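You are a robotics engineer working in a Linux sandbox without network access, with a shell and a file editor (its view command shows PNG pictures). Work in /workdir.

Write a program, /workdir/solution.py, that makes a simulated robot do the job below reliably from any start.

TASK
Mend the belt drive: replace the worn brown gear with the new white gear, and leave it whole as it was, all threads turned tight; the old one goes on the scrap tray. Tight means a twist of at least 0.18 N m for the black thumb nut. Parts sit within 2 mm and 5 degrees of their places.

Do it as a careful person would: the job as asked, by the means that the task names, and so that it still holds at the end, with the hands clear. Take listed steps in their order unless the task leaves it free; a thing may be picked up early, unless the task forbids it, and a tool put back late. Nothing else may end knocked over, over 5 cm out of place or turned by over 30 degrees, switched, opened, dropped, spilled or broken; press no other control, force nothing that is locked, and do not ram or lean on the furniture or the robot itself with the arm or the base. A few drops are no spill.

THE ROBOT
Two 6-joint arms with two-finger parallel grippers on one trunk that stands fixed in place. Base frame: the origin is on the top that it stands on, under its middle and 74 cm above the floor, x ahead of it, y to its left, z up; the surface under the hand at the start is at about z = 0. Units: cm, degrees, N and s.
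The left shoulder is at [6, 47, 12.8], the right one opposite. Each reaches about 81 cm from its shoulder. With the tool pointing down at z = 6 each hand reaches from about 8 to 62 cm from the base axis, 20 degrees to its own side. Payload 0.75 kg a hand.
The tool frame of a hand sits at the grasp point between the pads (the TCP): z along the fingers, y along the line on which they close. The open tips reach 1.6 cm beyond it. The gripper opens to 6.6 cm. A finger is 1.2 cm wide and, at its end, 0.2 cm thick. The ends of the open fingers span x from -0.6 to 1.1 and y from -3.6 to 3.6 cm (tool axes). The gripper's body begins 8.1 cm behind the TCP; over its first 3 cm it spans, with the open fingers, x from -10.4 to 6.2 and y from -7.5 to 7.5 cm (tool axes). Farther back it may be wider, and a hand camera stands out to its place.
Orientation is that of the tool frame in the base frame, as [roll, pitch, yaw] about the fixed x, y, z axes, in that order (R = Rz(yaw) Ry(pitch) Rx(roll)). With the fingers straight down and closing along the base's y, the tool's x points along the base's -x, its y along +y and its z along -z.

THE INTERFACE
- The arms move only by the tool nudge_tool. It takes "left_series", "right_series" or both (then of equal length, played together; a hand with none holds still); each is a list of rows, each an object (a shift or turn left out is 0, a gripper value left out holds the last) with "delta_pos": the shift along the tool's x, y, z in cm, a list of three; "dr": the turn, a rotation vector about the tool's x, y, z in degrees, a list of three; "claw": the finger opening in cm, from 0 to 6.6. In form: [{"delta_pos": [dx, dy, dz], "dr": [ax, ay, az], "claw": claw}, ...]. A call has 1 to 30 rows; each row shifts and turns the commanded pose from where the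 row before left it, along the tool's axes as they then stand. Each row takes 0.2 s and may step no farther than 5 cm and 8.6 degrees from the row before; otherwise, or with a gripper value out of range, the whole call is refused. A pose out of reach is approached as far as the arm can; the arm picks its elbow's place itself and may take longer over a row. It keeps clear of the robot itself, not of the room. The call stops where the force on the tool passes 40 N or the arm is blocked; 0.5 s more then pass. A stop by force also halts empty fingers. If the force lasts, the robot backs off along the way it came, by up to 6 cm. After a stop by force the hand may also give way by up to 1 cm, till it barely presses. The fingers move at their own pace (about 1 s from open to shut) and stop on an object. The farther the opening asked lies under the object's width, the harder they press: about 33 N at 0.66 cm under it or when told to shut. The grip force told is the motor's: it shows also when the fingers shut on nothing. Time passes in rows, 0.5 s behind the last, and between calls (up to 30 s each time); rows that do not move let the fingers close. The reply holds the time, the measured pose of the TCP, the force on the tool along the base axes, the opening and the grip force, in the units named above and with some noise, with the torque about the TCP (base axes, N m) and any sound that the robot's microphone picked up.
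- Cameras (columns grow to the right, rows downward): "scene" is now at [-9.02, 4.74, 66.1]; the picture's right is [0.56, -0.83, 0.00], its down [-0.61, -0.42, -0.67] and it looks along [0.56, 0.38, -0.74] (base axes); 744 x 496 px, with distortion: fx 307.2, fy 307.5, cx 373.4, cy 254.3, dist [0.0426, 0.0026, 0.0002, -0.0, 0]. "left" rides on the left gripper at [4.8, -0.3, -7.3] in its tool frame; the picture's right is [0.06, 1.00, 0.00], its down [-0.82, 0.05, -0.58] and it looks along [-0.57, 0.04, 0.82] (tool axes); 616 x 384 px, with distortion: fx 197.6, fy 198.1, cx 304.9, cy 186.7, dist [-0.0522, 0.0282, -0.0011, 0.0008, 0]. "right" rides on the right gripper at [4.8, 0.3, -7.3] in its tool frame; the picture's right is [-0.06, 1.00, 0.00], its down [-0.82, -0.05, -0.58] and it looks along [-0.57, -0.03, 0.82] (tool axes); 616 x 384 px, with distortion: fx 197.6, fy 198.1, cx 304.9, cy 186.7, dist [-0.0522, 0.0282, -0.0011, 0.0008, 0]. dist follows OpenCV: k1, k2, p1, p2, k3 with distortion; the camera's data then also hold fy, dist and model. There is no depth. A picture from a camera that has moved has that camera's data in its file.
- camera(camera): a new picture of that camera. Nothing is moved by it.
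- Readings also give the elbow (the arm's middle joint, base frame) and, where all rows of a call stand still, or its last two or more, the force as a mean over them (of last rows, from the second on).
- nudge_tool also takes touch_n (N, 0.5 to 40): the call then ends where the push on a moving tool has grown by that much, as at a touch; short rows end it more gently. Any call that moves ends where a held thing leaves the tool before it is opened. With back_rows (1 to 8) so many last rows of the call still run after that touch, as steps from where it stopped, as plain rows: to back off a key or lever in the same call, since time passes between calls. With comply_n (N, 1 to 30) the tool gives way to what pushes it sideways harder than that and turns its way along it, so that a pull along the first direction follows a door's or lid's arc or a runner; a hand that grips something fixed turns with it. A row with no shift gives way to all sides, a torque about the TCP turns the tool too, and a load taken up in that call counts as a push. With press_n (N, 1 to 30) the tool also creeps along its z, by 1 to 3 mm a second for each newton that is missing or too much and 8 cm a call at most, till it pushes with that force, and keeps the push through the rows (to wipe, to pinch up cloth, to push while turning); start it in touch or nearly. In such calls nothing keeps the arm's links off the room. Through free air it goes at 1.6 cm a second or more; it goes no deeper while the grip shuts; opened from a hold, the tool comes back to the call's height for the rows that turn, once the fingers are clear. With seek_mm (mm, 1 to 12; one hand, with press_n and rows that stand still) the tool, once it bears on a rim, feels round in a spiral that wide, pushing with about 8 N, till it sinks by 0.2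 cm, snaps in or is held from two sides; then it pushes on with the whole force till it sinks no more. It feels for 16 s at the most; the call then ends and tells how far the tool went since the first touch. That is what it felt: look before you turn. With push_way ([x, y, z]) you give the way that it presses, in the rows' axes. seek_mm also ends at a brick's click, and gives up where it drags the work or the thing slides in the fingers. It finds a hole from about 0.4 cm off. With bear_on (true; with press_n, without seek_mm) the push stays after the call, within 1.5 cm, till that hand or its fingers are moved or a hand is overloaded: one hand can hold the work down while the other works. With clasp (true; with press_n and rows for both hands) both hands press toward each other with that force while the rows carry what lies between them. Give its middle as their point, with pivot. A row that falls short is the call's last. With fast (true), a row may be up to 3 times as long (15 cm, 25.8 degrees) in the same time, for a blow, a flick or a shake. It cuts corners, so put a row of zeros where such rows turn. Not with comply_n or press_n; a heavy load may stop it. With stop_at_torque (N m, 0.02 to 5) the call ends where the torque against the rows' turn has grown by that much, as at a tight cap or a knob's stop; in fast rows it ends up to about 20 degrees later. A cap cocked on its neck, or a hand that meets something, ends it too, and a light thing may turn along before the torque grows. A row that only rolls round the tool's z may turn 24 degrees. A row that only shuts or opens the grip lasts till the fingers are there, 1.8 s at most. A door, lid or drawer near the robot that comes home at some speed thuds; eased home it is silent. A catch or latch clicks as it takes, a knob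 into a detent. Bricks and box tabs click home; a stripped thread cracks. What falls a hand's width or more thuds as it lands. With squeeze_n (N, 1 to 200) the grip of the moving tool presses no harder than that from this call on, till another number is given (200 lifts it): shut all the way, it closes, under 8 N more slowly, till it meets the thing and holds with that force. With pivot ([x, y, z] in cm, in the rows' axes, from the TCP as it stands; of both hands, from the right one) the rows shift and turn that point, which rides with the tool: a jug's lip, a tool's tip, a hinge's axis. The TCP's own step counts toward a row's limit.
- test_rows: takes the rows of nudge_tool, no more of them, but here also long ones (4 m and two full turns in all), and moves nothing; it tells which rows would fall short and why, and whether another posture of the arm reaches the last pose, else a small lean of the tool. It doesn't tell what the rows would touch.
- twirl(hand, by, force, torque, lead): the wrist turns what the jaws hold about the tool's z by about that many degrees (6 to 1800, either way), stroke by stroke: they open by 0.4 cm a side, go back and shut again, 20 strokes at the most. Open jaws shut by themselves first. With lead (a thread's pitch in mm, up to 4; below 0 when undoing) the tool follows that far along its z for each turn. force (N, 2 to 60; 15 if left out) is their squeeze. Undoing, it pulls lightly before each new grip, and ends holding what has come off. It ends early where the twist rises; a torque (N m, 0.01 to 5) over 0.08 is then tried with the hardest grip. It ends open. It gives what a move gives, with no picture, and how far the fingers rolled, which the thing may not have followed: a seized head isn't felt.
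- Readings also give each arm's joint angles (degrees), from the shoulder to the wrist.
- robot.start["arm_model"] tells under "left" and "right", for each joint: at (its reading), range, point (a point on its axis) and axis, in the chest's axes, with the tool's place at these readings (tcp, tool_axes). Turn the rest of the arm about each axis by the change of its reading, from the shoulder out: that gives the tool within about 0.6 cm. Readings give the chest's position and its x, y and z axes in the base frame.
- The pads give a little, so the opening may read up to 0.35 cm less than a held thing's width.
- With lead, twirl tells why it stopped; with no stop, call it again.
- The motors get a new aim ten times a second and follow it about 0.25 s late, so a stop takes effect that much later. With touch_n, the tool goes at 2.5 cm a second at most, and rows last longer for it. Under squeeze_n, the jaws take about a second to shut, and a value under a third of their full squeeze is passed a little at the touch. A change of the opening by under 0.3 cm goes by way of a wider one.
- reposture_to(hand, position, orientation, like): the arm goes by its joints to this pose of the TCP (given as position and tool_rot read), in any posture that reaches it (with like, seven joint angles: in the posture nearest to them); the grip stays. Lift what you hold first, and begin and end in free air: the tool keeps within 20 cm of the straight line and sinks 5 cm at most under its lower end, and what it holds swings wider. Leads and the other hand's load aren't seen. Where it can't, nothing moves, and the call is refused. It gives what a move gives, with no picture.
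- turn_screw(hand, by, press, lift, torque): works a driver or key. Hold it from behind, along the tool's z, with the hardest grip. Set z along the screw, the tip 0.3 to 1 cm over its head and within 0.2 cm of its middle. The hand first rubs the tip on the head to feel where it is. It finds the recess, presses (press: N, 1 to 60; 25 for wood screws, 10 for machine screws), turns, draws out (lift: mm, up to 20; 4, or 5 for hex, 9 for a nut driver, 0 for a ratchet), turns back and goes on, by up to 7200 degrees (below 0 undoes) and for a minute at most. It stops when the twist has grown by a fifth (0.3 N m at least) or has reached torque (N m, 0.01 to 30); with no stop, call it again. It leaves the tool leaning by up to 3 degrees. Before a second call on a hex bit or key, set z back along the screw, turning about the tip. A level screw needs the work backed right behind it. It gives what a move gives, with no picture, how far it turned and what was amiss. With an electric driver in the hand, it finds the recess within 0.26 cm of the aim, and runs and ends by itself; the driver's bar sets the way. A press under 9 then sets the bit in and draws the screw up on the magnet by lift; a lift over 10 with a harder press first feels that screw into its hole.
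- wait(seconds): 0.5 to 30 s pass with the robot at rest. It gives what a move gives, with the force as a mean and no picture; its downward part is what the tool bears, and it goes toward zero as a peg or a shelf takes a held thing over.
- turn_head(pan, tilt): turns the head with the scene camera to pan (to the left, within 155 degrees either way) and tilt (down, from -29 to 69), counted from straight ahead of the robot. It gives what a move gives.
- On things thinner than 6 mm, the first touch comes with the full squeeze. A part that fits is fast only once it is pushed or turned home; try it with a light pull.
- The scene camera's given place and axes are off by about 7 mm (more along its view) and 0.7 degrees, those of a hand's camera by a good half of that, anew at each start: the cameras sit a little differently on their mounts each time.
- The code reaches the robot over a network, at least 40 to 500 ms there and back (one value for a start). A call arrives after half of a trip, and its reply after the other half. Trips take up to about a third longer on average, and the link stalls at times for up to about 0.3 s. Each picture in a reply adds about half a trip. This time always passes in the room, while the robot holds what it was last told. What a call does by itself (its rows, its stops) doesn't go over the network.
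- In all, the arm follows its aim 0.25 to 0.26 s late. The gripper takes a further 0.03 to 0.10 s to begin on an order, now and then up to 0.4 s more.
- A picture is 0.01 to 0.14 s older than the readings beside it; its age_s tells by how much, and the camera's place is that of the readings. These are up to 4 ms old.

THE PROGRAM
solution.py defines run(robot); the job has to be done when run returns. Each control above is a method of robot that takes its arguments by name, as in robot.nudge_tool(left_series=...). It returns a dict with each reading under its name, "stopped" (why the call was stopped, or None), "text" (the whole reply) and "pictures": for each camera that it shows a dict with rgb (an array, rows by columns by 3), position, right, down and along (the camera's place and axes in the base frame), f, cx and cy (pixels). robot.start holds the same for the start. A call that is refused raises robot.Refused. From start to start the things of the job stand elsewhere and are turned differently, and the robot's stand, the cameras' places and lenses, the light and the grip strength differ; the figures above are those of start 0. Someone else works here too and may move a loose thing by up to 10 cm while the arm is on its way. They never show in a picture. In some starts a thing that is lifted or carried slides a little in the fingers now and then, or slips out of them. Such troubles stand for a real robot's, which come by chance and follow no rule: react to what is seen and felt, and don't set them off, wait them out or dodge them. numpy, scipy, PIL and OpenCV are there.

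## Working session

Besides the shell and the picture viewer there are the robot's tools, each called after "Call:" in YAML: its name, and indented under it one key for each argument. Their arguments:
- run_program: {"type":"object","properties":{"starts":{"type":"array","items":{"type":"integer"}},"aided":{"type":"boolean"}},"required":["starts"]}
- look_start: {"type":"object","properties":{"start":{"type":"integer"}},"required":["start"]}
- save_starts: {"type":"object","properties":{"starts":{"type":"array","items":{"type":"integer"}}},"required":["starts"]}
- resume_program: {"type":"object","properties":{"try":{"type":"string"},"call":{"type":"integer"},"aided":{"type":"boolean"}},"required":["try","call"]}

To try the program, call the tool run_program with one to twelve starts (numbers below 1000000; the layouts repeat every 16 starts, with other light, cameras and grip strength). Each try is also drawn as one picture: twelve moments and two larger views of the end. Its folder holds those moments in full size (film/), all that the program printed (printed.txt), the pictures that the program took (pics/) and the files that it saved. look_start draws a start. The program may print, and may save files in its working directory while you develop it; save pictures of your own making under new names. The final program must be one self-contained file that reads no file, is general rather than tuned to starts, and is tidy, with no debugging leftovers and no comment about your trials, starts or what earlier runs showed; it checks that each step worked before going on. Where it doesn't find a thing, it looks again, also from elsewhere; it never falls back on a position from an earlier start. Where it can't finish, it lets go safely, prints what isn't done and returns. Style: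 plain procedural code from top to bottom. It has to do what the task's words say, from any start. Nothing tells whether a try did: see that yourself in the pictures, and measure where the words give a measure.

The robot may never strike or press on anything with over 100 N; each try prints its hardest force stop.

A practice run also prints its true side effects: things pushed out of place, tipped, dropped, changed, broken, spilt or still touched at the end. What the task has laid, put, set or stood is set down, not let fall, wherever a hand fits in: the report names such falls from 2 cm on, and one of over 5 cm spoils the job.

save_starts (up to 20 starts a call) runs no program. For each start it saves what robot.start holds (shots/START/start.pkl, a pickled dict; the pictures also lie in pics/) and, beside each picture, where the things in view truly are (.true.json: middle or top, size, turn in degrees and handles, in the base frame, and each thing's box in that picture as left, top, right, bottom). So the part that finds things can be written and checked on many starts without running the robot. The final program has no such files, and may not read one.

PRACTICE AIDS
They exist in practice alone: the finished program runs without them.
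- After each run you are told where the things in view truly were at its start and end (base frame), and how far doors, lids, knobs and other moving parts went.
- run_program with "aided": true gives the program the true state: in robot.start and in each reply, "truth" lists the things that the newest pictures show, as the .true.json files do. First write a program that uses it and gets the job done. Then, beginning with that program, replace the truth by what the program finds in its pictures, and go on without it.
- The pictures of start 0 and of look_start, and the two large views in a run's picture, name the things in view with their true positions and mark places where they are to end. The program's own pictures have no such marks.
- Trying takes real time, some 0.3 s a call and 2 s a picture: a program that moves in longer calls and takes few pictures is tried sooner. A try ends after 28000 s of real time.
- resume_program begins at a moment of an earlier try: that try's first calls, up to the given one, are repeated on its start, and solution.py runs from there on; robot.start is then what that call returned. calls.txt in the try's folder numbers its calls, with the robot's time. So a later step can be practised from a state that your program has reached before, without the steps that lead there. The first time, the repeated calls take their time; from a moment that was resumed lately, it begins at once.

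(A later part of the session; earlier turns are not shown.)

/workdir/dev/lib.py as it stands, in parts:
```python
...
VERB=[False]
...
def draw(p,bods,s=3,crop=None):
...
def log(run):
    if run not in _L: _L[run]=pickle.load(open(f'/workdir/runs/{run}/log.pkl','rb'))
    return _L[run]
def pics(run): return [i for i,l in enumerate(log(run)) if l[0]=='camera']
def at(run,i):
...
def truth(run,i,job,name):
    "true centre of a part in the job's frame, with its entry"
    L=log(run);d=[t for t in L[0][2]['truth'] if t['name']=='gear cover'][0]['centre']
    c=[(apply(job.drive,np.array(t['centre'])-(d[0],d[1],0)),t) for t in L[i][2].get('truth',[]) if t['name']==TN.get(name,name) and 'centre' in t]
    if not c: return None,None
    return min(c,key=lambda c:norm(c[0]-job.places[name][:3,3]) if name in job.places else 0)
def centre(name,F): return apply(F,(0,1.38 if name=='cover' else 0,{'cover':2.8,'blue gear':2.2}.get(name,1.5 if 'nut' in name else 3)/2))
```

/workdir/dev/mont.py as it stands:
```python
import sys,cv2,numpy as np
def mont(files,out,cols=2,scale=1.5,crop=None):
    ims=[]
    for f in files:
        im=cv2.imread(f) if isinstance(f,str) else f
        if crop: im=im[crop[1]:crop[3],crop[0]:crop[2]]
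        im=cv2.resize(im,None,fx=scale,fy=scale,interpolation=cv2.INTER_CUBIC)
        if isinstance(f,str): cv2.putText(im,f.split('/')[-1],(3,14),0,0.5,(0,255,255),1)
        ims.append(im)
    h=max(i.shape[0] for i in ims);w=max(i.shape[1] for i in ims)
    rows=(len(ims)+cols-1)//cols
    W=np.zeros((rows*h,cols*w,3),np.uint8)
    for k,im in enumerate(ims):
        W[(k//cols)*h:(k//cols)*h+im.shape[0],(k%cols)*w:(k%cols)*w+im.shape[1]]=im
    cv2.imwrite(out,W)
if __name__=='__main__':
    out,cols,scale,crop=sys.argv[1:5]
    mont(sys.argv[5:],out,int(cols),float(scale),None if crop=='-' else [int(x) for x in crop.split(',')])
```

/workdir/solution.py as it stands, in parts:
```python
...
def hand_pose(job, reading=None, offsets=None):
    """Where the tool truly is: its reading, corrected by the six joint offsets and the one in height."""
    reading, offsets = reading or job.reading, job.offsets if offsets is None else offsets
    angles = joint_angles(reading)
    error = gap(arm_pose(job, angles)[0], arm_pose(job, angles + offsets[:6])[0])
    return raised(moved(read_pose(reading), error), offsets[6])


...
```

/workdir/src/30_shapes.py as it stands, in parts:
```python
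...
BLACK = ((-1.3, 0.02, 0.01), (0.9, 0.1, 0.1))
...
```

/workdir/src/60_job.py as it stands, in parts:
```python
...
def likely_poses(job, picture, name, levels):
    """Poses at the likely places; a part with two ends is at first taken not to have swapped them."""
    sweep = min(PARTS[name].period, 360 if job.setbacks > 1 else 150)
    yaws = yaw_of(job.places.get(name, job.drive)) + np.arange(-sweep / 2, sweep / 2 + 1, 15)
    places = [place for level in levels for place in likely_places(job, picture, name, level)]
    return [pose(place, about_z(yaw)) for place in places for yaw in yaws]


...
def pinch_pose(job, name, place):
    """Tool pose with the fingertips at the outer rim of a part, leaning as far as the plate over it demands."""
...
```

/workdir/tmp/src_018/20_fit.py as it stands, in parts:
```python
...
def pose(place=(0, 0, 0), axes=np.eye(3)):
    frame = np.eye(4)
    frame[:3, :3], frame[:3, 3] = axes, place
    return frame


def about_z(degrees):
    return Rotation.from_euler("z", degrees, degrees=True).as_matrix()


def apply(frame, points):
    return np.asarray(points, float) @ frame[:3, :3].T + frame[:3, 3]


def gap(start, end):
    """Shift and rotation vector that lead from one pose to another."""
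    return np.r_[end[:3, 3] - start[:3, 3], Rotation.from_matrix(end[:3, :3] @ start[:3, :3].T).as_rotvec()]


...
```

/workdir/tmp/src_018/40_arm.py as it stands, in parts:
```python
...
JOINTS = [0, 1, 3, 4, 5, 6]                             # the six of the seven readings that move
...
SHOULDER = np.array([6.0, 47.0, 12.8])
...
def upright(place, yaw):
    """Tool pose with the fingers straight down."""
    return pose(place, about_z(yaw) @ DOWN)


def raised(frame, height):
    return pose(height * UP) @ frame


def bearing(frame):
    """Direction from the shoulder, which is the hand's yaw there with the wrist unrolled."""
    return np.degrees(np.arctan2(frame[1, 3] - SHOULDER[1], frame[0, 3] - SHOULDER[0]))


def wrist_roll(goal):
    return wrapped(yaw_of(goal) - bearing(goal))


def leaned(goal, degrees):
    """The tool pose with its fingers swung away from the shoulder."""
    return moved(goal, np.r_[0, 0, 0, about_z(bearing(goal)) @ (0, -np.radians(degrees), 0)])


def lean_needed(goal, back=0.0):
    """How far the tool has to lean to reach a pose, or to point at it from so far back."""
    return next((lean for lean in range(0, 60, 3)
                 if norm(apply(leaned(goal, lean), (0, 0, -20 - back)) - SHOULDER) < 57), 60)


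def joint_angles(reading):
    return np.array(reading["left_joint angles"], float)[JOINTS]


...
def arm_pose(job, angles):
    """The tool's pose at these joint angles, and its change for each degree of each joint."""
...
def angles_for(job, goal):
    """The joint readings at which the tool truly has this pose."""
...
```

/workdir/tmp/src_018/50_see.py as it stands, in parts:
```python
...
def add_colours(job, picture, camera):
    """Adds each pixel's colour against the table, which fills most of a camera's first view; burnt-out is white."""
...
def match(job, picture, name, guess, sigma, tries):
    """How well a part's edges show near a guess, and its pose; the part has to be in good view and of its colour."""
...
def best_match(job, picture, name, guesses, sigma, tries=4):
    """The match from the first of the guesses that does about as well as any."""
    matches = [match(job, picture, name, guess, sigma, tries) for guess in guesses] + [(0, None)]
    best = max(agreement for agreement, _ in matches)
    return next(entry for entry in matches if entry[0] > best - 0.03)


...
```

Call:
run_program:
  starts: [0,7,13,3,14]
  aided: true

```text
start 0: the program ran to its end; ended at 144 s after 109 calls; force stops 0; side effects: none; picture: runs/019_start0/film.png
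truly, at the start (base frame, cm): white gear middle [37.6, 30.7, 1.5], turned -112.0 degrees; blue gear middle [29.5, 23.5, 7.5], turned -90.0 degrees; gear cover middle [29.5, 27.0, 10.1], turned -90.0 degrees; black thumb nut middle [29.5, 35.8, 10.0], turned -90.0 degrees; black thumb nut middle [29.5, 18.2, 10.0], turned -90.0 degrees; worn brown gear middle [29.5, 27.8, 6.9], turned -90.0 degrees; scrap tray top [31.5, 0.0, 0.4], turned -93.0 degrees; feeder leaflet middle [57.4, -54.0, 13.3], turned -90.0 degrees; drive leaflet middle [56.4, 27.8, 13.3], turned -86.0 degrees; green sensor middle [26.5, -19.5, 2.8], turned -90.0 degrees; sensor stand middle [26.5, -19.5, 0.9], turned -90.0 degrees
truly, at the end (base frame, cm): white gear middle [16.3, 24.1, 1.5], turned -178.0 degrees; blue gear middle [29.5, 23.5, 7.5], turned -90.0 degrees; gear cover middle [29.5, 27.0, 10.1], turned -90.0 degrees; black thumb nut middle [29.5, 35.8, 10.0], turned -90.0 degrees; black thumb nut middle [29.5, 18.2, 10.0], turned -90.0 degrees; worn brown gear middle [29.5, 27.8, 6.9], turned -90.0 degrees; scrap tray top [31.5, 0.0, 0.4], turned -93.0 degrees; scrap tray middle [31.5, 0.0, 1.1], turned -93.0 degrees; orange bridge middle [11.0, -8.0, 1.1], turned -86.0 degrees; feeder leaflet middle [57.4, -54.0, 13.3], turned -90.0 degrees; drive leaflet middle [56.4, 27.8, 13.3], turned -86.0 degrees; green sensor middle [26.5, -19.5, 2.8], turned -90.0 degrees; sensor stand middle [26.5, -19.5, 0.9], turned -90.0 degrees
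shoved white gear to 4.9 3.7 lean 5
True 73 s
calls 110 pics 24 cpu 18

start 7: the program ran to its end; ended at 91 s after 71 calls; force stops 0; side effects: none; picture: runs/019_start7/film.png
truly, at the start (base frame, cm): white gear middle [18.6, 32.9, 1.5], turned -29.0 degrees; blue gear middle [29.5, 23.5, 7.5], turned -90.0 degrees; gear cover middle [29.5, 27.0, 10.1], turned -90.0 degrees; black thumb nut middle [29.5, 35.8, 10.0], turned -90.0 degrees; black thumb nut middle [29.5, 18.2, 10.0], turned -90.0 degrees; worn brown gear middle [29.5, 27.8, 6.9], turned -90.0 degrees; scrap tray top [31.5, 0.0, 0.4], turned -93.0 degrees; drive leaflet middle [52.2, 24.4, 13.3], turned -89.0 degrees; feeder leaflet middle [57.4, -54.0, 13.3], turned -90.0 degrees; green sensor middle [26.5, -19.5, 2.8], turned -90.0 degrees; sensor stand middle [26.5, -19.5, 0.9], turned -90.0 degrees
truly, at the end (base frame, cm): white gear middle [23.9, 33.2, 1.5], turned -30.0 degrees; blue gear middle [29.5, 23.5, 7.5], turned -90.0 degrees; gear cover middle [29.5, 27.0, 10.1], turned -90.0 degrees; black thumb nut middle [29.5, 35.8, 10.0], turned -90.0 degrees; black thumb nut middle [29.5, 18.2, 10.0], turned -90.0 degrees; worn brown gear middle [29.5, 27.8, 6.9], turned -90.0 degrees; scrap tray top [31.5, 0.0, 0.4], turned -93.0 degrees; drive leaflet middle [52.2, 24.4, 13.3], turned -89.0 degrees; feeder leaflet middle [57.4, -54.0, 13.3], turned -90.0 degrees; scrap tray middle [31.5, 0.0, 1.1], turned -93.0 degrees; green sensor middle [26.5, -19.5, 2.8], turned -90.0 degrees; sensor stand middle [26.5, -19.5, 0.9], turned -90.0 degrees; orange bridge middle [11.0, -8.0, 1.1], turned -86.0 degrees
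shoved white gear to -5.4 5.9 lean 0
white gear: the hand can't get at it under the drive
white gear: the hand can't get at it under the drive
white gear: the hand can't get at it under the drive
white gear: the hand can't get at it under the drive
white gear: the hand can't get at it under the drive
False 28 s
calls 72 pics 19 cpu 25

start 13: the program ran to its end; ended at 196 s after 138 calls; force stops 0; side effects: none; picture: runs/019_start13/film.png
truly, at the start (base frame, cm): white gear middle [43.6, 27.8, 1.5], turned 17.0 degrees; blue gear middle [34.5, 23.5, 7.5], turned -90.0 degrees; gear cover middle [34.5, 27.0, 10.1], turned -90.0 degrees; black thumb nut middle [34.5, 35.8, 10.0], turned -90.0 degrees; black thumb nut middle [34.5, 18.2, 10.0], turned -90.0 degrees; worn brown gear middle [34.5, 27.8, 6.9], turned -90.0 degrees; scrap tray top [36.5, 0.0, 0.4], turned -93.0 degrees; drive leaflet middle [61.5, 24.2, 13.3], turned -86.0 degrees; green sensor middle [31.5, -19.5, 2.8], turned -90.0 degrees; feeder leaflet middle [62.4, -54.0, 13.3], turned -90.0 degrees; sensor stand middle [31.5, -19.5, 0.9], turned -90.0 degrees; blue pusher middle [10.0, -24.0, 2.5], turned -98.0 degrees
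truly, at the end (base frame, cm): white gear middle [21.7, 27.1, 1.5], turned -29.0 degrees; blue gear middle [34.5, 23.5, 7.5], turned -90.0 degrees; gear cover middle [34.5, 27.0, 10.1], turned -90.0 degrees; black thumb nut middle [34.5, 35.8, 10.0], turned -90.0 degrees; black thumb nut middle [34.5, 18.2, 10.0], turned -90.0 degrees; worn brown gear middle [34.5, 27.8, 6.9], turned -90.0 degrees; scrap tray top [36.5, 0.0, 0.4], turned -93.0 degrees; scrap tray middle [36.5, 0.0, 1.1], turned -93.0 degrees; orange bridge middle [16.0, -8.0, 1.1], turned -86.0 degrees; drive leaflet middle [61.5, 24.2, 13.3], turned -86.0 degrees; green sensor middle [31.5, -19.5, 2.8], turned -90.0 degrees; feeder leaflet middle [62.4, -54.0, 13.3], turned -90.0 degrees; sensor stand middle [31.5, -19.5, 0.9], turned -90.0 degrees; blue pusher middle [10.0, -24.0, 2.5], turned -98.0 degrees
shoved white gear to 4.3 0.9 lean 13
True 121 s
calls 139 pics 34 cpu 29

start 3: the program ran to its end; ended at 422 s after 271 calls; force stops 0; side effects: none; picture: runs/019_start3/film.png
truly, at the start (base frame, cm): white gear middle [38.9, 37.0, 1.5], turned -161.0 degrees; blue gear middle [39.5, 13.5, 7.5], turned -90.0 degrees; gear cover middle [39.5, 17.0, 10.1], turned -90.0 degrees; black thumb nut middle [39.5, 25.8, 10.0], turned -90.0 degrees; black thumb nut middle [39.5, 8.2, 10.0], turned -90.0 degrees; worn brown gear middle [39.5, 17.8, 6.9], turned -90.0 degrees; scrap tray top [41.5, -10.0, 0.4], turned -93.0 degrees; green sensor middle [36.5, -29.5, 2.8], turned -90.0 degrees; blue pusher middle [15.0, -34.0, 2.5], turned -98.0 degrees; sensor stand middle [36.5, -29.5, 0.9], turned -90.0 degrees; drive leaflet middle [62.1, 8.4, 13.3], turned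 -88.0 degrees; orange bridge middle [21.0, -18.0, 1.1], turned -86.0 degrees
truly, at the end (base frame, cm): white gear middle [38.9, 37.0, 1.5], turned -161.0 degrees; blue gear middle [39.5, 13.5, 7.5], turned -90.0 degrees; gear cover middle [39.5, 17.0, 10.1], turned -90.0 degrees; black thumb nut middle [37.2, 17.3, 0.8], turned -121.0 degrees; black thumb nut middle [39.5, 8.2, 10.0], turned -90.0 degrees; worn brown gear middle [39.5, 17.8, 6.9], turned -90.0 degrees; scrap tray top [41.5, -10.0, 0.4], turned -93.0 degrees; drive leaflet middle [62.1, 8.4, 13.3], turned -88.0 degrees; green sensor middle [36.5, -29.5, 2.8], turned -90.0 degrees; scrap tray middle [41.5, -10.0, 1.1], turned -93.0 degrees; blue pusher middle [15.0, -34.0, 2.5], turned -98.0 degrees; sensor stand middle [36.5, -29.5, 0.9], turned -90.0 degrees; orange bridge middle [21.0, -18.0, 1.1], turned -86.0 degrees
shoved first nut to -2.7 2.8 lean 43
first nut: it is nowhere to be seen
first nut: row 1 steps farther than a row can; nothing moved
first nut: row 1 steps farther than a row can; nothing moved
first nut: row 1 steps farther than a row can; nothing moved
first nut: row 1 steps farther than a row can; nothing moved
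False 229 s
calls 268 pics 63 cpu 72

start 14: the program ran to its end; ended at 129 s after 101 calls; force stops 0; side effects: none; picture: runs/019_start14/film.png
truly, at the start (base frame, cm): white gear middle [12.9, 35.2, 1.5], turned -71.0 degrees; blue gear middle [34.5, 23.5, 7.5], turned -90.0 degrees; gear cover middle [34.5, 27.0, 10.1], turned -90.0 degrees; black thumb nut middle [34.5, 35.8, 10.0], turned -90.0 degrees; black thumb nut middle [34.5, 18.2, 10.0], turned -90.0 degrees; worn brown gear middle [34.5, 27.8, 6.9], turned -90.0 degrees; scrap tray top [36.5, 0.0, 0.4], turned -93.0 degrees; drive leaflet middle [55.4, 39.3, 13.3], turned -103.0 degrees; green sensor middle [31.5, -19.5, 2.8], turned -90.0 degrees; feeder leaflet middle [62.4, -54.0, 13.3], turned -90.0 degrees; sensor stand middle [31.5, -19.5, 0.9], turned -90.0 degrees; blue pusher middle [10.0, -24.0, 2.5], turned -98.0 degrees
truly, at the end (base frame, cm): white gear middle [21.0, 25.2, 1.5], turned 107.0 degrees; blue gear middle [34.5, 23.5, 7.5], turned -90.0 degrees; gear cover middle [34.5, 27.0, 10.1], turned -90.0 degrees; black thumb nut middle [34.5, 18.2, 10.0], turned -90.0 degrees; worn brown gear middle [34.5, 27.8, 6.9], turned -90.0 degrees; scrap tray top [36.5, 0.0, 0.4], turned -93.0 degrees; scrap tray middle [36.5, 0.0, 1.1], turned -93.0 degrees; orange bridge middle [16.0, -8.0, 1.1], turned -86.0 degrees; drive leaflet middle [55.4, 39.3, 13.3], turned -103.0 degrees; green sensor middle [31.5, -19.5, 2.8], turned -90.0 degrees; feeder leaflet middle [62.4, -54.0, 13.3], turned -90.0 degrees; sensor stand middle [31.5, -19.5, 0.9], turned -90.0 degrees; blue pusher middle [10.0, -24.0, 2.5], turned -98.0 degrees
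shoved white gear to -1.9 -5.0 lean 44
True 35 s
calls 102 pics 23 cpu 15
```

```bash
cd /workdir; for s in 0 13 7 3 14; do echo "--- $s"; sed -n '/===== fetch/,$p' runs/019_start$s/say.txt | grep -E 'SPOT|draw|pinched|can_reach|SETBACK' | cut -c1-150 | awk '/SPOT/{printf "%s:%s ",$1,$NF;next}{print}' | head -7; done; python3 - <<'E'
import sys; sys.path.insert(0,'dev')
from lib import *
for r in ('019_start0','019_start13','019_start3'):
    i0=[int(l.split()[0]) for l in open(f'runs/{r}/say.txt') if '===== fetch' in l][0]
    print(r,[(i,(inv(at(r,i)[0].drive)@hand_pose(at(r,i)[0]))[:3,3].round().astype(int).tolist()) for i in pics(r) if i>i0 and log(r)[i][1]['camera']=='left'][:14])
E
```

```text
--- 0
56:0.53 59:0.71 59 draw_out white gear 6.32 2.03 [0.98]
68 pinched 93.8 [6.32 3.98 2.04] [-1.9  0. ] q6 -150.4 F [-3.4, 3.4, 0.6] [-0.22, -0.27, -0.01] w 5.25 9.1
69 drawn 95.7 [8.72 3.94 2.02] [-2.1 -0.4] q6 -152.2 F [-8.8, 4.0, 1.0] [-0.14, -0.28, 0.04] w 5.25 8.9
77:0.9 81:0.89 106 ===== withdraw hand 140.3
--- 13
52:0.37 56:0.34 61:0.39 65:0.32 67:0.3 70:0.29 72:0.31 75:0.24 77:0.29 81:0.43 85:0.59 89:0.6 89 draw_out white gear 5.93 10.6 [0.3]
97 pinched 143.7 [5.87 0.92 1.96] [-11.    0.3] q6 -156.2 F [6.5, -4.0, 0.1] [0.19, 0.18, -0.06] w 5.29 8.1
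98 drawn 145.5 [8.42 0.63 2.42] [-10.5  -0.2] q6 -157.1 F [-9.6, 4.7, 0.2] [-0.2, -0.17, 0.1] w 5.29 8.6
106:0.89 109:0.88 135 ===== withdraw hand 192.1
--- 7
51:0.66 54:0.53 54 draw_out white gear -6.8 0.0 [-0.73]
54 SETBACK white gear the hand can't get at it under the drive
56:0.59 56 draw_out white gear -6.82 0.0 [-0.73]
56 SETBACK white gear the hand can't get at it under the drive
61:0.56 61 draw_out white gear -6.81 0.0 [-0.73]
61 SETBACK white gear the hand can't get at it under the drive
63:0.51 63 draw_out white gear -6.83 0.0 [-0.73]
--- 3
133:0.2 136:0.0 140:0.0 143:0.0 147:0.24 149:0.25 151:0.29 156:0.21 159:0.0 162:0.21 166:0.29 170:0.28 174:0.32 174 SETBACK first nut it is nowhere to be seen
178:0.2 181:0.0 184:0.26 187:0.0 190:0.24 192:0.28 196:0.3 198:0.26 202:0.0 205:0.24 212:0.26 216 SETBACK first nut row 1 steps farther than a row can; nothing moved
220 SETBACK first nut row 1 steps farther than a row can; nothing moved
221 SETBACK first nut row 1 steps farther than a row can; nothing moved
227:0.2 231:0.0 234:0.27 238:0.0 241:0.31 243:0.28 246:0.28 251:0.25 254:0.0 257:0.24 263:0.34 264 SETBACK first nut row 1 steps farther than a row can; nothing moved
264 ===== withdraw hand 418.8
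--- 14
73:0.84 98 ===== withdraw hand 125.3
019_start0 [(56, [8, 4, 16]), (59, [11, 4, 8]), (77, [11, 4, 8]), (81, [8, 4, 16]), (86, [8, 4, 6]), (92, [7, 4, 5]), (98, [-13, -3, 6]), (106, [-13, -3, 6])]
019_start13 [(52, [9, 1, 16]), (56, [15, -16, 23]), (61, [12, 16, 32]), (65, [8, 0, 16]), (67, [-12, 0, 16]), (70, [-8, 20, 16]), (72, [8, 22, 16]), (75, [-12, -16, 16]), (77, [6, -16, 16]), (81, [11, -4, 8]), (85, [11, 4, 8]), (89, [11, 1, 8]), (106, [11, 1, 8]), (109, [7, 1, 16])]
019_start3 [(133, [-8, 3, 16]), (136, [6, -6, 16]), (140, [9, 17, 16]), (143, [5, 2, 23]), (147, [-12, 0, 16]), (149, [-8, 20, 16]), (151, [8, 22, 16]), (156, [-12, -16, 16]), (159, [3, -13, 16]), (162, [7, -4, 8]), (166, [7, 4, 8]), (170, [-11, 4, 8]), (174, [-11, -4, 8]), (178, [-8, 3, 16])]
```

```bash
cd /workdir && grep -E '^(21[2-9]|22[01]) ' runs/019_start3/say.txt | grep -v match | cut -c1-190 | head -12; python3 - <<'E'
import sys; sys.path.insert(0,'dev')
from lib import *
r='019_start3'
for i in range(209,218): print(i,log(r)[i][0],joint_angles(log(r)[i][2]),log(r)[i][2]['left_position'])
print(log(r)[0][2]['arm_model']['left']['range'])
ims=[]
for i in (170,174):
    job,p=at(r,i);c=BLACK
    al=np.exp(-0.5 * (((p["colours"] - c[0]) / c[1]) ** 4).sum(-1))
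    ims+= [draw(p,[],1)[:300,120:500],cv2.cvtColor((al*255).astype(np.uint8),cv2.COLOR_GRAY2BGR)[:300,120:500]]
    VERB[0]=True;match(job,p,'first nut',job.drive@pose((-2.3,0.3,0)),(0.3,0.3,0.1,0.5,0.5,5),3)
mont(ims,'/tmp/a.png',4,1)
E
```

```text
212 SPOT first nut 0.26
212   settle [0.   0.   7.96] [0. 0. 0.] way [  0.    -2.58 -11.11  -0.    13.69   0.01] lead [ 0.17  0.5  -0.4  -0.04  0.23  0.02]
213   settle [-0.07  0.05  0.52] [-0.57 -0.93 -0.04] way [-0.01 -1.13  0.85  0.01 -0.81 -0.06] lead [ 0.1  -0.65 -0.44  0.03  0.19 -0.  ]
213   settle [-18.2   -0.1    0.52] [  1.14  -0.57 179.8 ] way [-28.13 -87.56 115.88   8.09 -98.39 -31.12] lead [ 0.1  -0.65 -0.44  0.03  0.19 -0.  ]
214 !! nudge_tool 333.2 ["left hand out of reach, approached as far as the arm can: row 10 (row 10: the arm can't take that pose from this posture; short by 2.9 cm and 7.0 degrees)"]
214   settle [ -1.6  -19.82   3.89] [-82.8   21.21 155.41] way [ 19.92  10.91  -6.33  58.56 -33.68 301.4 ] lead [ 0.02 -0.11  0.46  0.03 -0.22  0.03]
215 !! nudge_tool 335.8 ['left hand out of reach, approached as far as the arm can: row 5 (row 5: joint 6 at its end (1 is at the shoulder); short by 0.3 cm and 9.0 degrees)']
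216   settle [ -2.67 -23.4    5.32] [-12.89  50.89  45.5 ] way [  49.7    36.5   -58.31 -246.24  -87.53  -20.32] lead [-0.18  0.05 -0.4   0.05  0.22  0.04]
216 SETBACK first nut row 1 steps farther than a row can; nothing moved
216 ===== fetch first nut 338.9
219   settle [0.   0.   1.25] [0. 0. 0.] way [ 0.   -1.43 -1.98 -4.38  2.99  4.68] lead [ 0.01 -0.05  0.43  0.05 -0.25  0.03]
220   settle [-0.01 -0.01 -0.07] [-0.18  0.01  0.25] way [ 0.2   0.03  0.15 -0.31 -0.31  0.68] lead [-0.09 -0.28 -0.49 -0.03  0.21 -0.03]
209 nudge_tool [  31.3   28.7   76.     2.3   78.2 -143.8] [46.26, 21.57, 8.65]
210 nudge_tool [  30.7   29.5   75.8    2.4   77.6 -143.8] [46.71, 21.84, 8.11]
211 nudge_tool [  31.1   29.6   75.4    2.4   77.7 -143.5] [46.69, 21.54, 8.22]Traceback (most recent call last):
  File "<stdin>", line 4, in <module>
  File "/workdir/src/40_arm.py", line 45, in joint_angles
    return np.array(reading["left_joint angles"], float)[JOINTS]
                    ~~~~~~~^^^^^^^^^^^^^^^^^^^^^
KeyError: 'left_joint angles'
```

View /tmp/a.png

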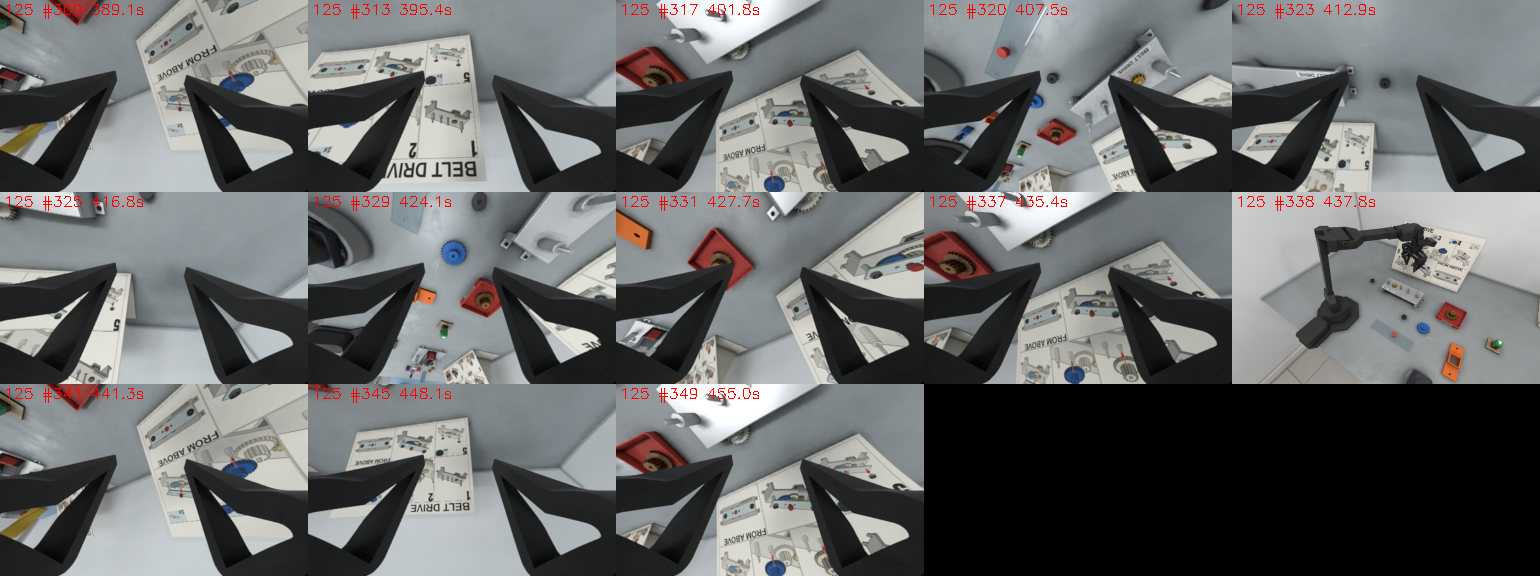

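```bash
cd /workdir; cat > tmp/ik.py <<'E'
import sys; sys.path.insert(0,'dev')
from lib import *
job,p=at('019_start3',170)
print(np.array(job.arm['range'])[JOINTS].tolist())
def new(job,goal,cur):
    angles = joint_angles(job.reading) if cur else np.array([0,10,100,0,70,0.])
    angles[[0,5]] = -bearing(goal), wrist_roll(goal)
    for k in range(40):
        frame, rates = arm_pose(job, angles + job.offsets[:6])
        step = np.linalg.solve(rates, gap(raised(frame, job.offsets[6]), goal))
        angles += step / max(1, abs(step).max() / 20)
        if abs(step).max() < 0.001: return angles
rng=np.random.default_rng(0)
def rnd():
    while True:
        b=rng.uniform(-85,40);P=SHOULDER*(1,1,0)+about_z(b)@(rng.uniform(13,68),0,rng.uniform(2,32));k=rng.integers(4)
        if k<2: g=upright(P,b+rng.choice(np.arange(-165,166,15)));g=leaned(g,lean_needed(g))
        elif k==2: g=leaned(upright(P,b),rng.uniform(-24,40))
        else:
            job.drive=pose((rng.uniform(24,40),rng.uniform(17,27),0));g=raised(pinch_pose(job,'first nut',apply(job.drive,(rng.choice([-1,1])*rng.uniform(2,6.5),rng.uniform(-8,8),0))),rng.uniform(0,14))
        if lean_needed(g)<=3 and abs(wrist_roll(g))<168: return g,k
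from collections import Counter
C=Counter()
for n in range(1500):
    (a,ka),(b,kb)=rnd(),rnd();q=new(job,a,0)
    if q is None: C['start fails',ka]+=1;continue
    job.reading=dict(job.reading);job.reading['left_joint angles']=np.insert(q,2,0)
    ref=new(job,b,0)
    if ref is None: continue
    if ref[4]<0 or abs(ref[3])>120 or abs(ref[5])>180: C['odd ref',kb]+=1;continue
    C['n',kb]+=1
    for tag,s in (('old',angles_for(job,b)),('cur',new(job,b,1))):
        if s is None or abs(s-ref).max()>0.1: C[tag,kb]+=1
print(sorted(C.items()))
E
python3 tmp/ik.py; python3 - <<'E'
import sys; sys.path.insert(0,'dev')
from lib import *
r='019_start3'
ims=[]
for i in (170,174):
    job,p=at(r,i);c=BLACK
    al=np.exp(-0.5 * (((p["colours"] - c[0]) / c[1]) ** 4).sum(-1))
    ims+= [draw(p,[],1)[60:300,140:480],cv2.cvtColor((al*255).astype(np.uint8),cv2.COLOR_GRAY2BGR)[60:300,140:480]]
    VERB[0]=True;print(match(job,p,'first nut',job.drive@pose((-2.3,0.3,0)),(0.3,0.3,0.1,0.5,0.5,5),3)[0])
mont(ims,'/tmp/b.png',4,1)
E
```

```text
[[-175.0, 175.0], [-104.0, 70.0], [2.0, 178.0], [-175.0, 175.0], [-105.0, 126.0], [-175.0, 175.0]]
[(('n', np.int64(0)), 377), (('n', np.int64(1)), 416), (('n', np.int64(2)), 297), (('n', np.int64(3)), 410), (('old', np.int64(0)), 7), (('old', np.int64(1)), 10), (('old', np.int64(2)), 5), (('old', np.int64(3)), 35)]
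match first nut 0.44 0.9 [38.84 17.57 -0.04] [ 0.14 -0.22 -0.04] [ 0.   0.1 -0. ]
0.4371697356669296
match first nut 0.45 0.82 [38.88 17.7  -0.01] [ 0.17 -0.08 -0.01] [-0.  0.  0.]
0.45438482238058064
```

View /tmp/b.png

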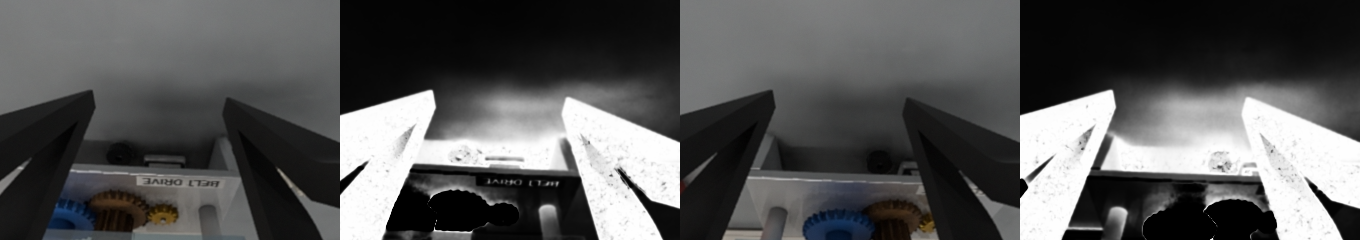

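```bash
cd /workdir && cat > tmp/sh.py <<'E'
import sys; sys.path.insert(0,'dev')
from lib import *
cases=[('019_start3',i,'first nut') for i in (170,174)]+[('019_start13',i,'white gear') for i in (81,85,89,106)]+[('019_start0',59,'white gear'),('019_start7',54,'white gear'),('019_start7',63,'white gear')]
for size,top in ((0,0),(41,3),(71,3),(101,3),(71,4)):
    row=[]
    for r,i,name in cases:
        job,p=at(r,i);job.bare[:]=True;job.setbacks=0;job.places[name]=job.drive@pose((0,0,0))
        t,_=truth(r,i,job,name);job.places.pop(name)
        if size:
            shade=cv2.GaussianBlur(cv2.medianBlur(p['rgb'][...,1].copy(),size)+8.0,(0,0),6)
            p['rgb']=p['rgb']*np.clip(np.exp(job.table_colour['left'][1])/shade,1,top)[...,None];add_colours(job,p,'left')
        g=[x for x in likely_poses(job,p,name,[0])]
        a,f=best_match(job,p,name,g,(.3,.3,.1,.5,.5,5),3)
        row.append(f"{a:.2f}/{norm(centre(name,f)-t):.1f}" if f is not None and t is not None else f'{a:.2f}/-')
    print(size,top,*row)
E
python3 tmp/sh.py
```

```text
0 0 0.28/1.1 0.31/2.3 0.43/0.1 0.59/0.2 0.60/0.1 0.89/0.1 0.71/0.1 0.53/0.1 0.52/0.1
41 3 0.55/0.2 0.59/0.2 0.50/0.1 0.65/0.1 0.66/0.1 0.91/0.1 0.73/0.1 0.57/0.2 0.56/0.1
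71 3 0.51/0.3 0.56/0.2 0.50/0.1 0.63/0.1 0.66/0.1 0.91/0.1 0.75/0.1 0.56/0.1 0.56/0.1
101 3 0.51/0.3 0.56/0.2 0.47/49.8 0.61/0.1 0.64/0.1 0.91/0.1 0.74/0.1 0.56/0.1 0.56/0.1
71 4 0.51/0.3 0.56/0.2 0.50/0.1 0.63/0.1 0.66/0.1 0.91/0.1 0.75/0.1 0.56/0.1 0.56/0.1
```

```bash
cd /workdir && ls src dev tmp | head -100 && wc -l src/*.py && cat src/40_arm.py
```

```text
dev:
build.sh
common.py
devtail.py
driveba.py
drops.py
ed.py
exp_lib.py
fingerba.py
fingerba2.py
geo.py
kin.py
lib.py
lint.py
mont.py
nuts.py
sb.sh
sheet.py
slides.py
under.py
vis.py

src:
00_head.py
20_fit.py
30_shapes.py
40_arm.py
50_see.py
55_room.py
60_job.py
90_run.py

tmp:
G.pkl
a.png
a.py
all.pkl
b.png
b.py
c1.py
cov.py
d1.py
e.py
f1.py
fba.pkl
final_016.py
final_017.py
final_018.py
h.py
h2.py
hold.pkl
ik.py
j1.py
j2.py
j3.py
k1.py
k2.py
lay.py
m.png
mounts.pkl
s1.py
scenes0.png
scenes1.png
sh.py
spot.pkl
src_015
src_018
t1.py
t2.py
t3.py
v.png
w.py
   18 src/00_head.py
  214 src/20_fit.py
   65 src/30_shapes.py
  186 src/40_arm.py
  237 src/50_see.py
   71 src/55_room.py
  436 src/60_job.py
   45 src/90_run.py
 1272 total


# ---------------------------------------------------------------- moving the arm

JOINTS = [0, 1, 3, 4, 5, 6]                             # the six of the seven readings that move
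SOFTNESS = np.array([0.6, 0.27, 0.26, 0.7, 0.6, 0.6])   # degrees by which a joint's aim leads it for each N m
SLACK = np.array([0.16, 0.36, 0.38, 0.05, 0.17, 0.02])  # the lead at which a joint overcomes its friction
SHOULDER = np.array([6.0, 47.0, 12.8])
DOWN = np.diag([-1.0, 1.0, -1.0])
UP = np.array([0.0, 0.0, 1.0])
TRAVEL_HEIGHT = 16.0
WIDE_OPEN = 6.6


def upright(place, yaw):
    """Tool pose with the fingers straight down."""
    return pose(place, about_z(yaw) @ DOWN)


def raised(frame, height):
    return pose(height * UP) @ frame


def bearing(frame):
    """Direction from the shoulder, which is the hand's yaw there with the wrist unrolled."""
    return np.degrees(np.arctan2(frame[1, 3] - SHOULDER[1], frame[0, 3] - SHOULDER[0]))


def wrist_roll(goal):
    return wrapped(yaw_of(goal) - bearing(goal))


def leaned(goal, degrees):
    """The tool pose with its fingers swung away from the shoulder."""
    return moved(goal, np.r_[0, 0, 0, about_z(bearing(goal)) @ (0, -np.radians(degrees), 0)])


def lean_needed(goal, back=0.0):
    """How far the tool has to lean to reach a pose, or to point at it from so far back."""
    return next((lean for lean in range(0, 60, 3)
                 if norm(apply(leaned(goal, lean), (0, 0, -20 - back)) - SHOULDER) < 57), 60)


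def joint_angles(reading):
    return np.array(reading["left_joint angles"], float)[JOINTS]


def read_pose(reading, side="left"):
    axes = Rotation.from_euler("xyz", reading[side + "_tool_rot"], degrees=True).as_matrix()
    return pose(reading[side + "_position"], axes)


def arm_pose(job, angles):
    """The tool's pose at these joint angles, and its change for each degree of each joint."""
    axes, points = np.array(job.arm["axis"])[JOINTS], np.array(job.arm["point"])[JOINTS]
    turns = Rotation.from_rotvec(axes * (angles - np.array(job.arm["at"])[JOINTS])[:, None], degrees=True)
    frame = job.chest
    for joint, turn in enumerate(turns.as_matrix()):
        frame = frame @ pose(points[joint] - turn @ points[joint], turn)
        axes[joint], points[joint] = frame[:3, :3] @ axes[joint], apply(frame, points[joint])
    frame = frame @ pose(job.arm["tcp"], np.transpose(job.arm["tool_axes"]))
    return frame, np.radians(np.vstack([np.cross(axes, frame[:3, 3] - points).T, axes.T]))


def hand_pose(job, reading=None, offsets=None):
    """Where the tool truly is: its reading, corrected by the six joint offsets and the one in height."""
    reading, offsets = reading or job.reading, job.offsets if offsets is None else offsets
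    angles = joint_angles(reading)
    error = gap(arm_pose(job, angles)[0], arm_pose(job, angles + offsets[:6])[0])
    return raised(moved(read_pose(reading), error), offsets[6])


def angles_for(job, goal):
    """The joint readings at which the tool truly has this pose."""
    angles = joint_angles(job.reading)
    for _ in range(25):
        frame, rates = arm_pose(job, angles + job.offsets[:6])
        angles += np.clip(np.linalg.solve(rates, gap(raised(frame, job.offsets[6]), goal)), -20, 20)
    return wrapped(angles)


def joint_lead(job):
    """By how much each joint's aim leads it, judged from the friction that shows in the force reading."""
    frame, rates = arm_pose(job, joint_angles(job.reading))
    at_wrist = rates[:3] + np.cross(rates[3:].T, -20 * frame[:3, 2]).T
    load = np.r_[(job.reading["left_ft_force"] @ at_wrist)[:3] / 100, (job.reading["left_ft_torque"] @ rates[3:])[3:]]
    lead = -SOFTNESS * np.degrees(load)
    return 0.3 * lead + 0.7 * np.clip(lead, -1.6 * SLACK, 1.6 * SLACK)


def rows_along(poses):
    """Rows for nudge_tool that lead from each pose to the next."""
    steps = [gap(np.eye(4), inv(before) @ after) for before, after in zip(poses, poses[1:])]
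    return [{"delta_pos": step[:3].tolist(), "dr": np.degrees(step[3:]).tolist()} for step in steps]


def rows_between(job, first, last, pace):
    """Rows that lead the TCP straight from one set of joint angles to another."""
    start, end = arm_pose(job, first)[0], arm_pose(job, last)[0]
    change = last - first
    turn = max(abs(change[0] - change[5]), np.degrees(norm(gap(start, end)[3:])), abs(change[5]) / 2)
    parts = np.linspace(0, 1, 2 + int(max(norm(gap(start, end)[:3]) / pace, turn / 7)))
    return rows_along([pose((1 - part) * start[:3, 3] + part * end[:3, 3],
                            arm_pose(job, first + part * change)[0][:3, :3]) for part in parts])


def play(job, rows, **options):
    """Runs rows on the left arm; tells whether they ran to their end."""
    for first in range(0, len(rows), 30):
        job.reading = job.robot.nudge_tool(left_series=rows[first:first + 30], **options)
        if job.held:
            job.places[job.held] = hand_pose(job) @ job.hold
            if "left the tool" in (job.reading["stopped"] or "") or job.reading["left_gripper_width"] < 0.6:
                job.held = None
                raise RuntimeError("it slipped out of the fingers")
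        if job.reading["stopped"]:
            return False
    return True


def move(job, goal, pace=3.0, **options):
    """One straight move to a true pose, with each joint aimed ahead by what its friction takes."""
    way = angles_for(job, goal) - angles_for(job, hand_pose(job))
    angles, lead = joint_angles(job.reading), joint_lead(job)
    ahead = np.sign(way) * np.clip(np.sign(way) * lead, SLACK, 1.8 * SLACK) * (abs(way) > 0.06)
    return play(job, rows_between(job, angles + lead, angles + way + ahead, pace), **options)


def can_reach(job, goal):
    """Whether the arm gets down to a pose, within its joints' ranges and without meeting its own body."""
    if abs(wrist_roll(goal)) > 168 or lean_needed(goal) > 3:
        return False
    way = np.linspace(joint_angles(job.reading), angles_for(job, raised(goal, 6)), 7)
    poses = [arm_pose(job, angles)[0] for angles in (*way, angles_for(job, raised(goal, -0.6)))]
    short_rows = job.robot.test_rows(left_series=rows_along(poses)).get("left hand would fall short", "")
    if short_rows: note('can_reach', short_rows)  #DEV
    return str(len(way)) not in short_rows.split("(")[0]


def settle(job, goal, within=0.05):
    """Repeats a move till the tool is there; tells whether it got there."""
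    for _ in range(8):
        miss = gap(hand_pose(job), goal)
        note('  settle', miss[:3], np.degrees(miss[3:]), 'way', angles_for(job, goal) - angles_for(job, hand_pose(job)), 'lead', joint_lead(job))  #DEV
        if norm(miss[:2]) < within and abs(miss[2]) < 0.05 + within and norm(miss[3:]) < 0.008 + 0.05 * within:
            return True
        if not move(job, goal):
            break
    return norm(gap(hand_pose(job), goal)[:3]) < 0.15 + within


def set_claw(job, opening, **options):
    """Eases every joint's aim back to where the joint stands, and moves the fingers; returns their opening."""
    angles = joint_angles(job.reading)
    play(job, rows_between(job, angles + joint_lead(job), angles, 3) + [{"claw": float(opening)}], **options)
    return job.reading["left_gripper_width"]


def roll_rows(degrees, step=23.9):
    """Rows that roll the tool; with the fingers down, a positive angle screws a nut on."""
    count = int(abs(degrees) / step) + 1
    return [{"dr": [0, 0, degrees / count]}] * count


def travel(job, goal):
    """Up, across, and down to the goal."""
    here = hand_pose(job)
    if norm(gap(here, goal)[:2]) > 1.5 or norm(gap(here, goal)[3:]) > 0.3:
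        height = max(TRAVEL_HEIGHT, here[2, 3], goal[2, 3])
        for end in (here, goal):
            above = raised(end, height - end[2, 3])
            if end[2, 3] < height - 1 and not settle(job, leaned(above, lean_needed(above)), 0.8):
                raise RuntimeError("the hand was held up on its way")
    if not settle(job, goal, 0.3):
        raise RuntimeError("the hand can't get to its place")


def clear_right_hand(job):
    """Draws the right hand back to its own side."""
    start = read_pose(job.reading, "right")
    if start[1, 3] > -35:
        above = np.maximum(start[:3, 3], (-np.inf, -np.inf, 20))
        places = np.vstack([np.linspace(start[:3, 3], above, 6), np.linspace(above, (27, -45, above[2]), 22)])
        job.reading = job.robot.nudge_tool(right_series=rows_along([pose(place, start[:3, :3]) for place in places]))
        if job.reading["right_position"][1] > -35:
            raise RuntimeError("the right hand stays in the way")
```

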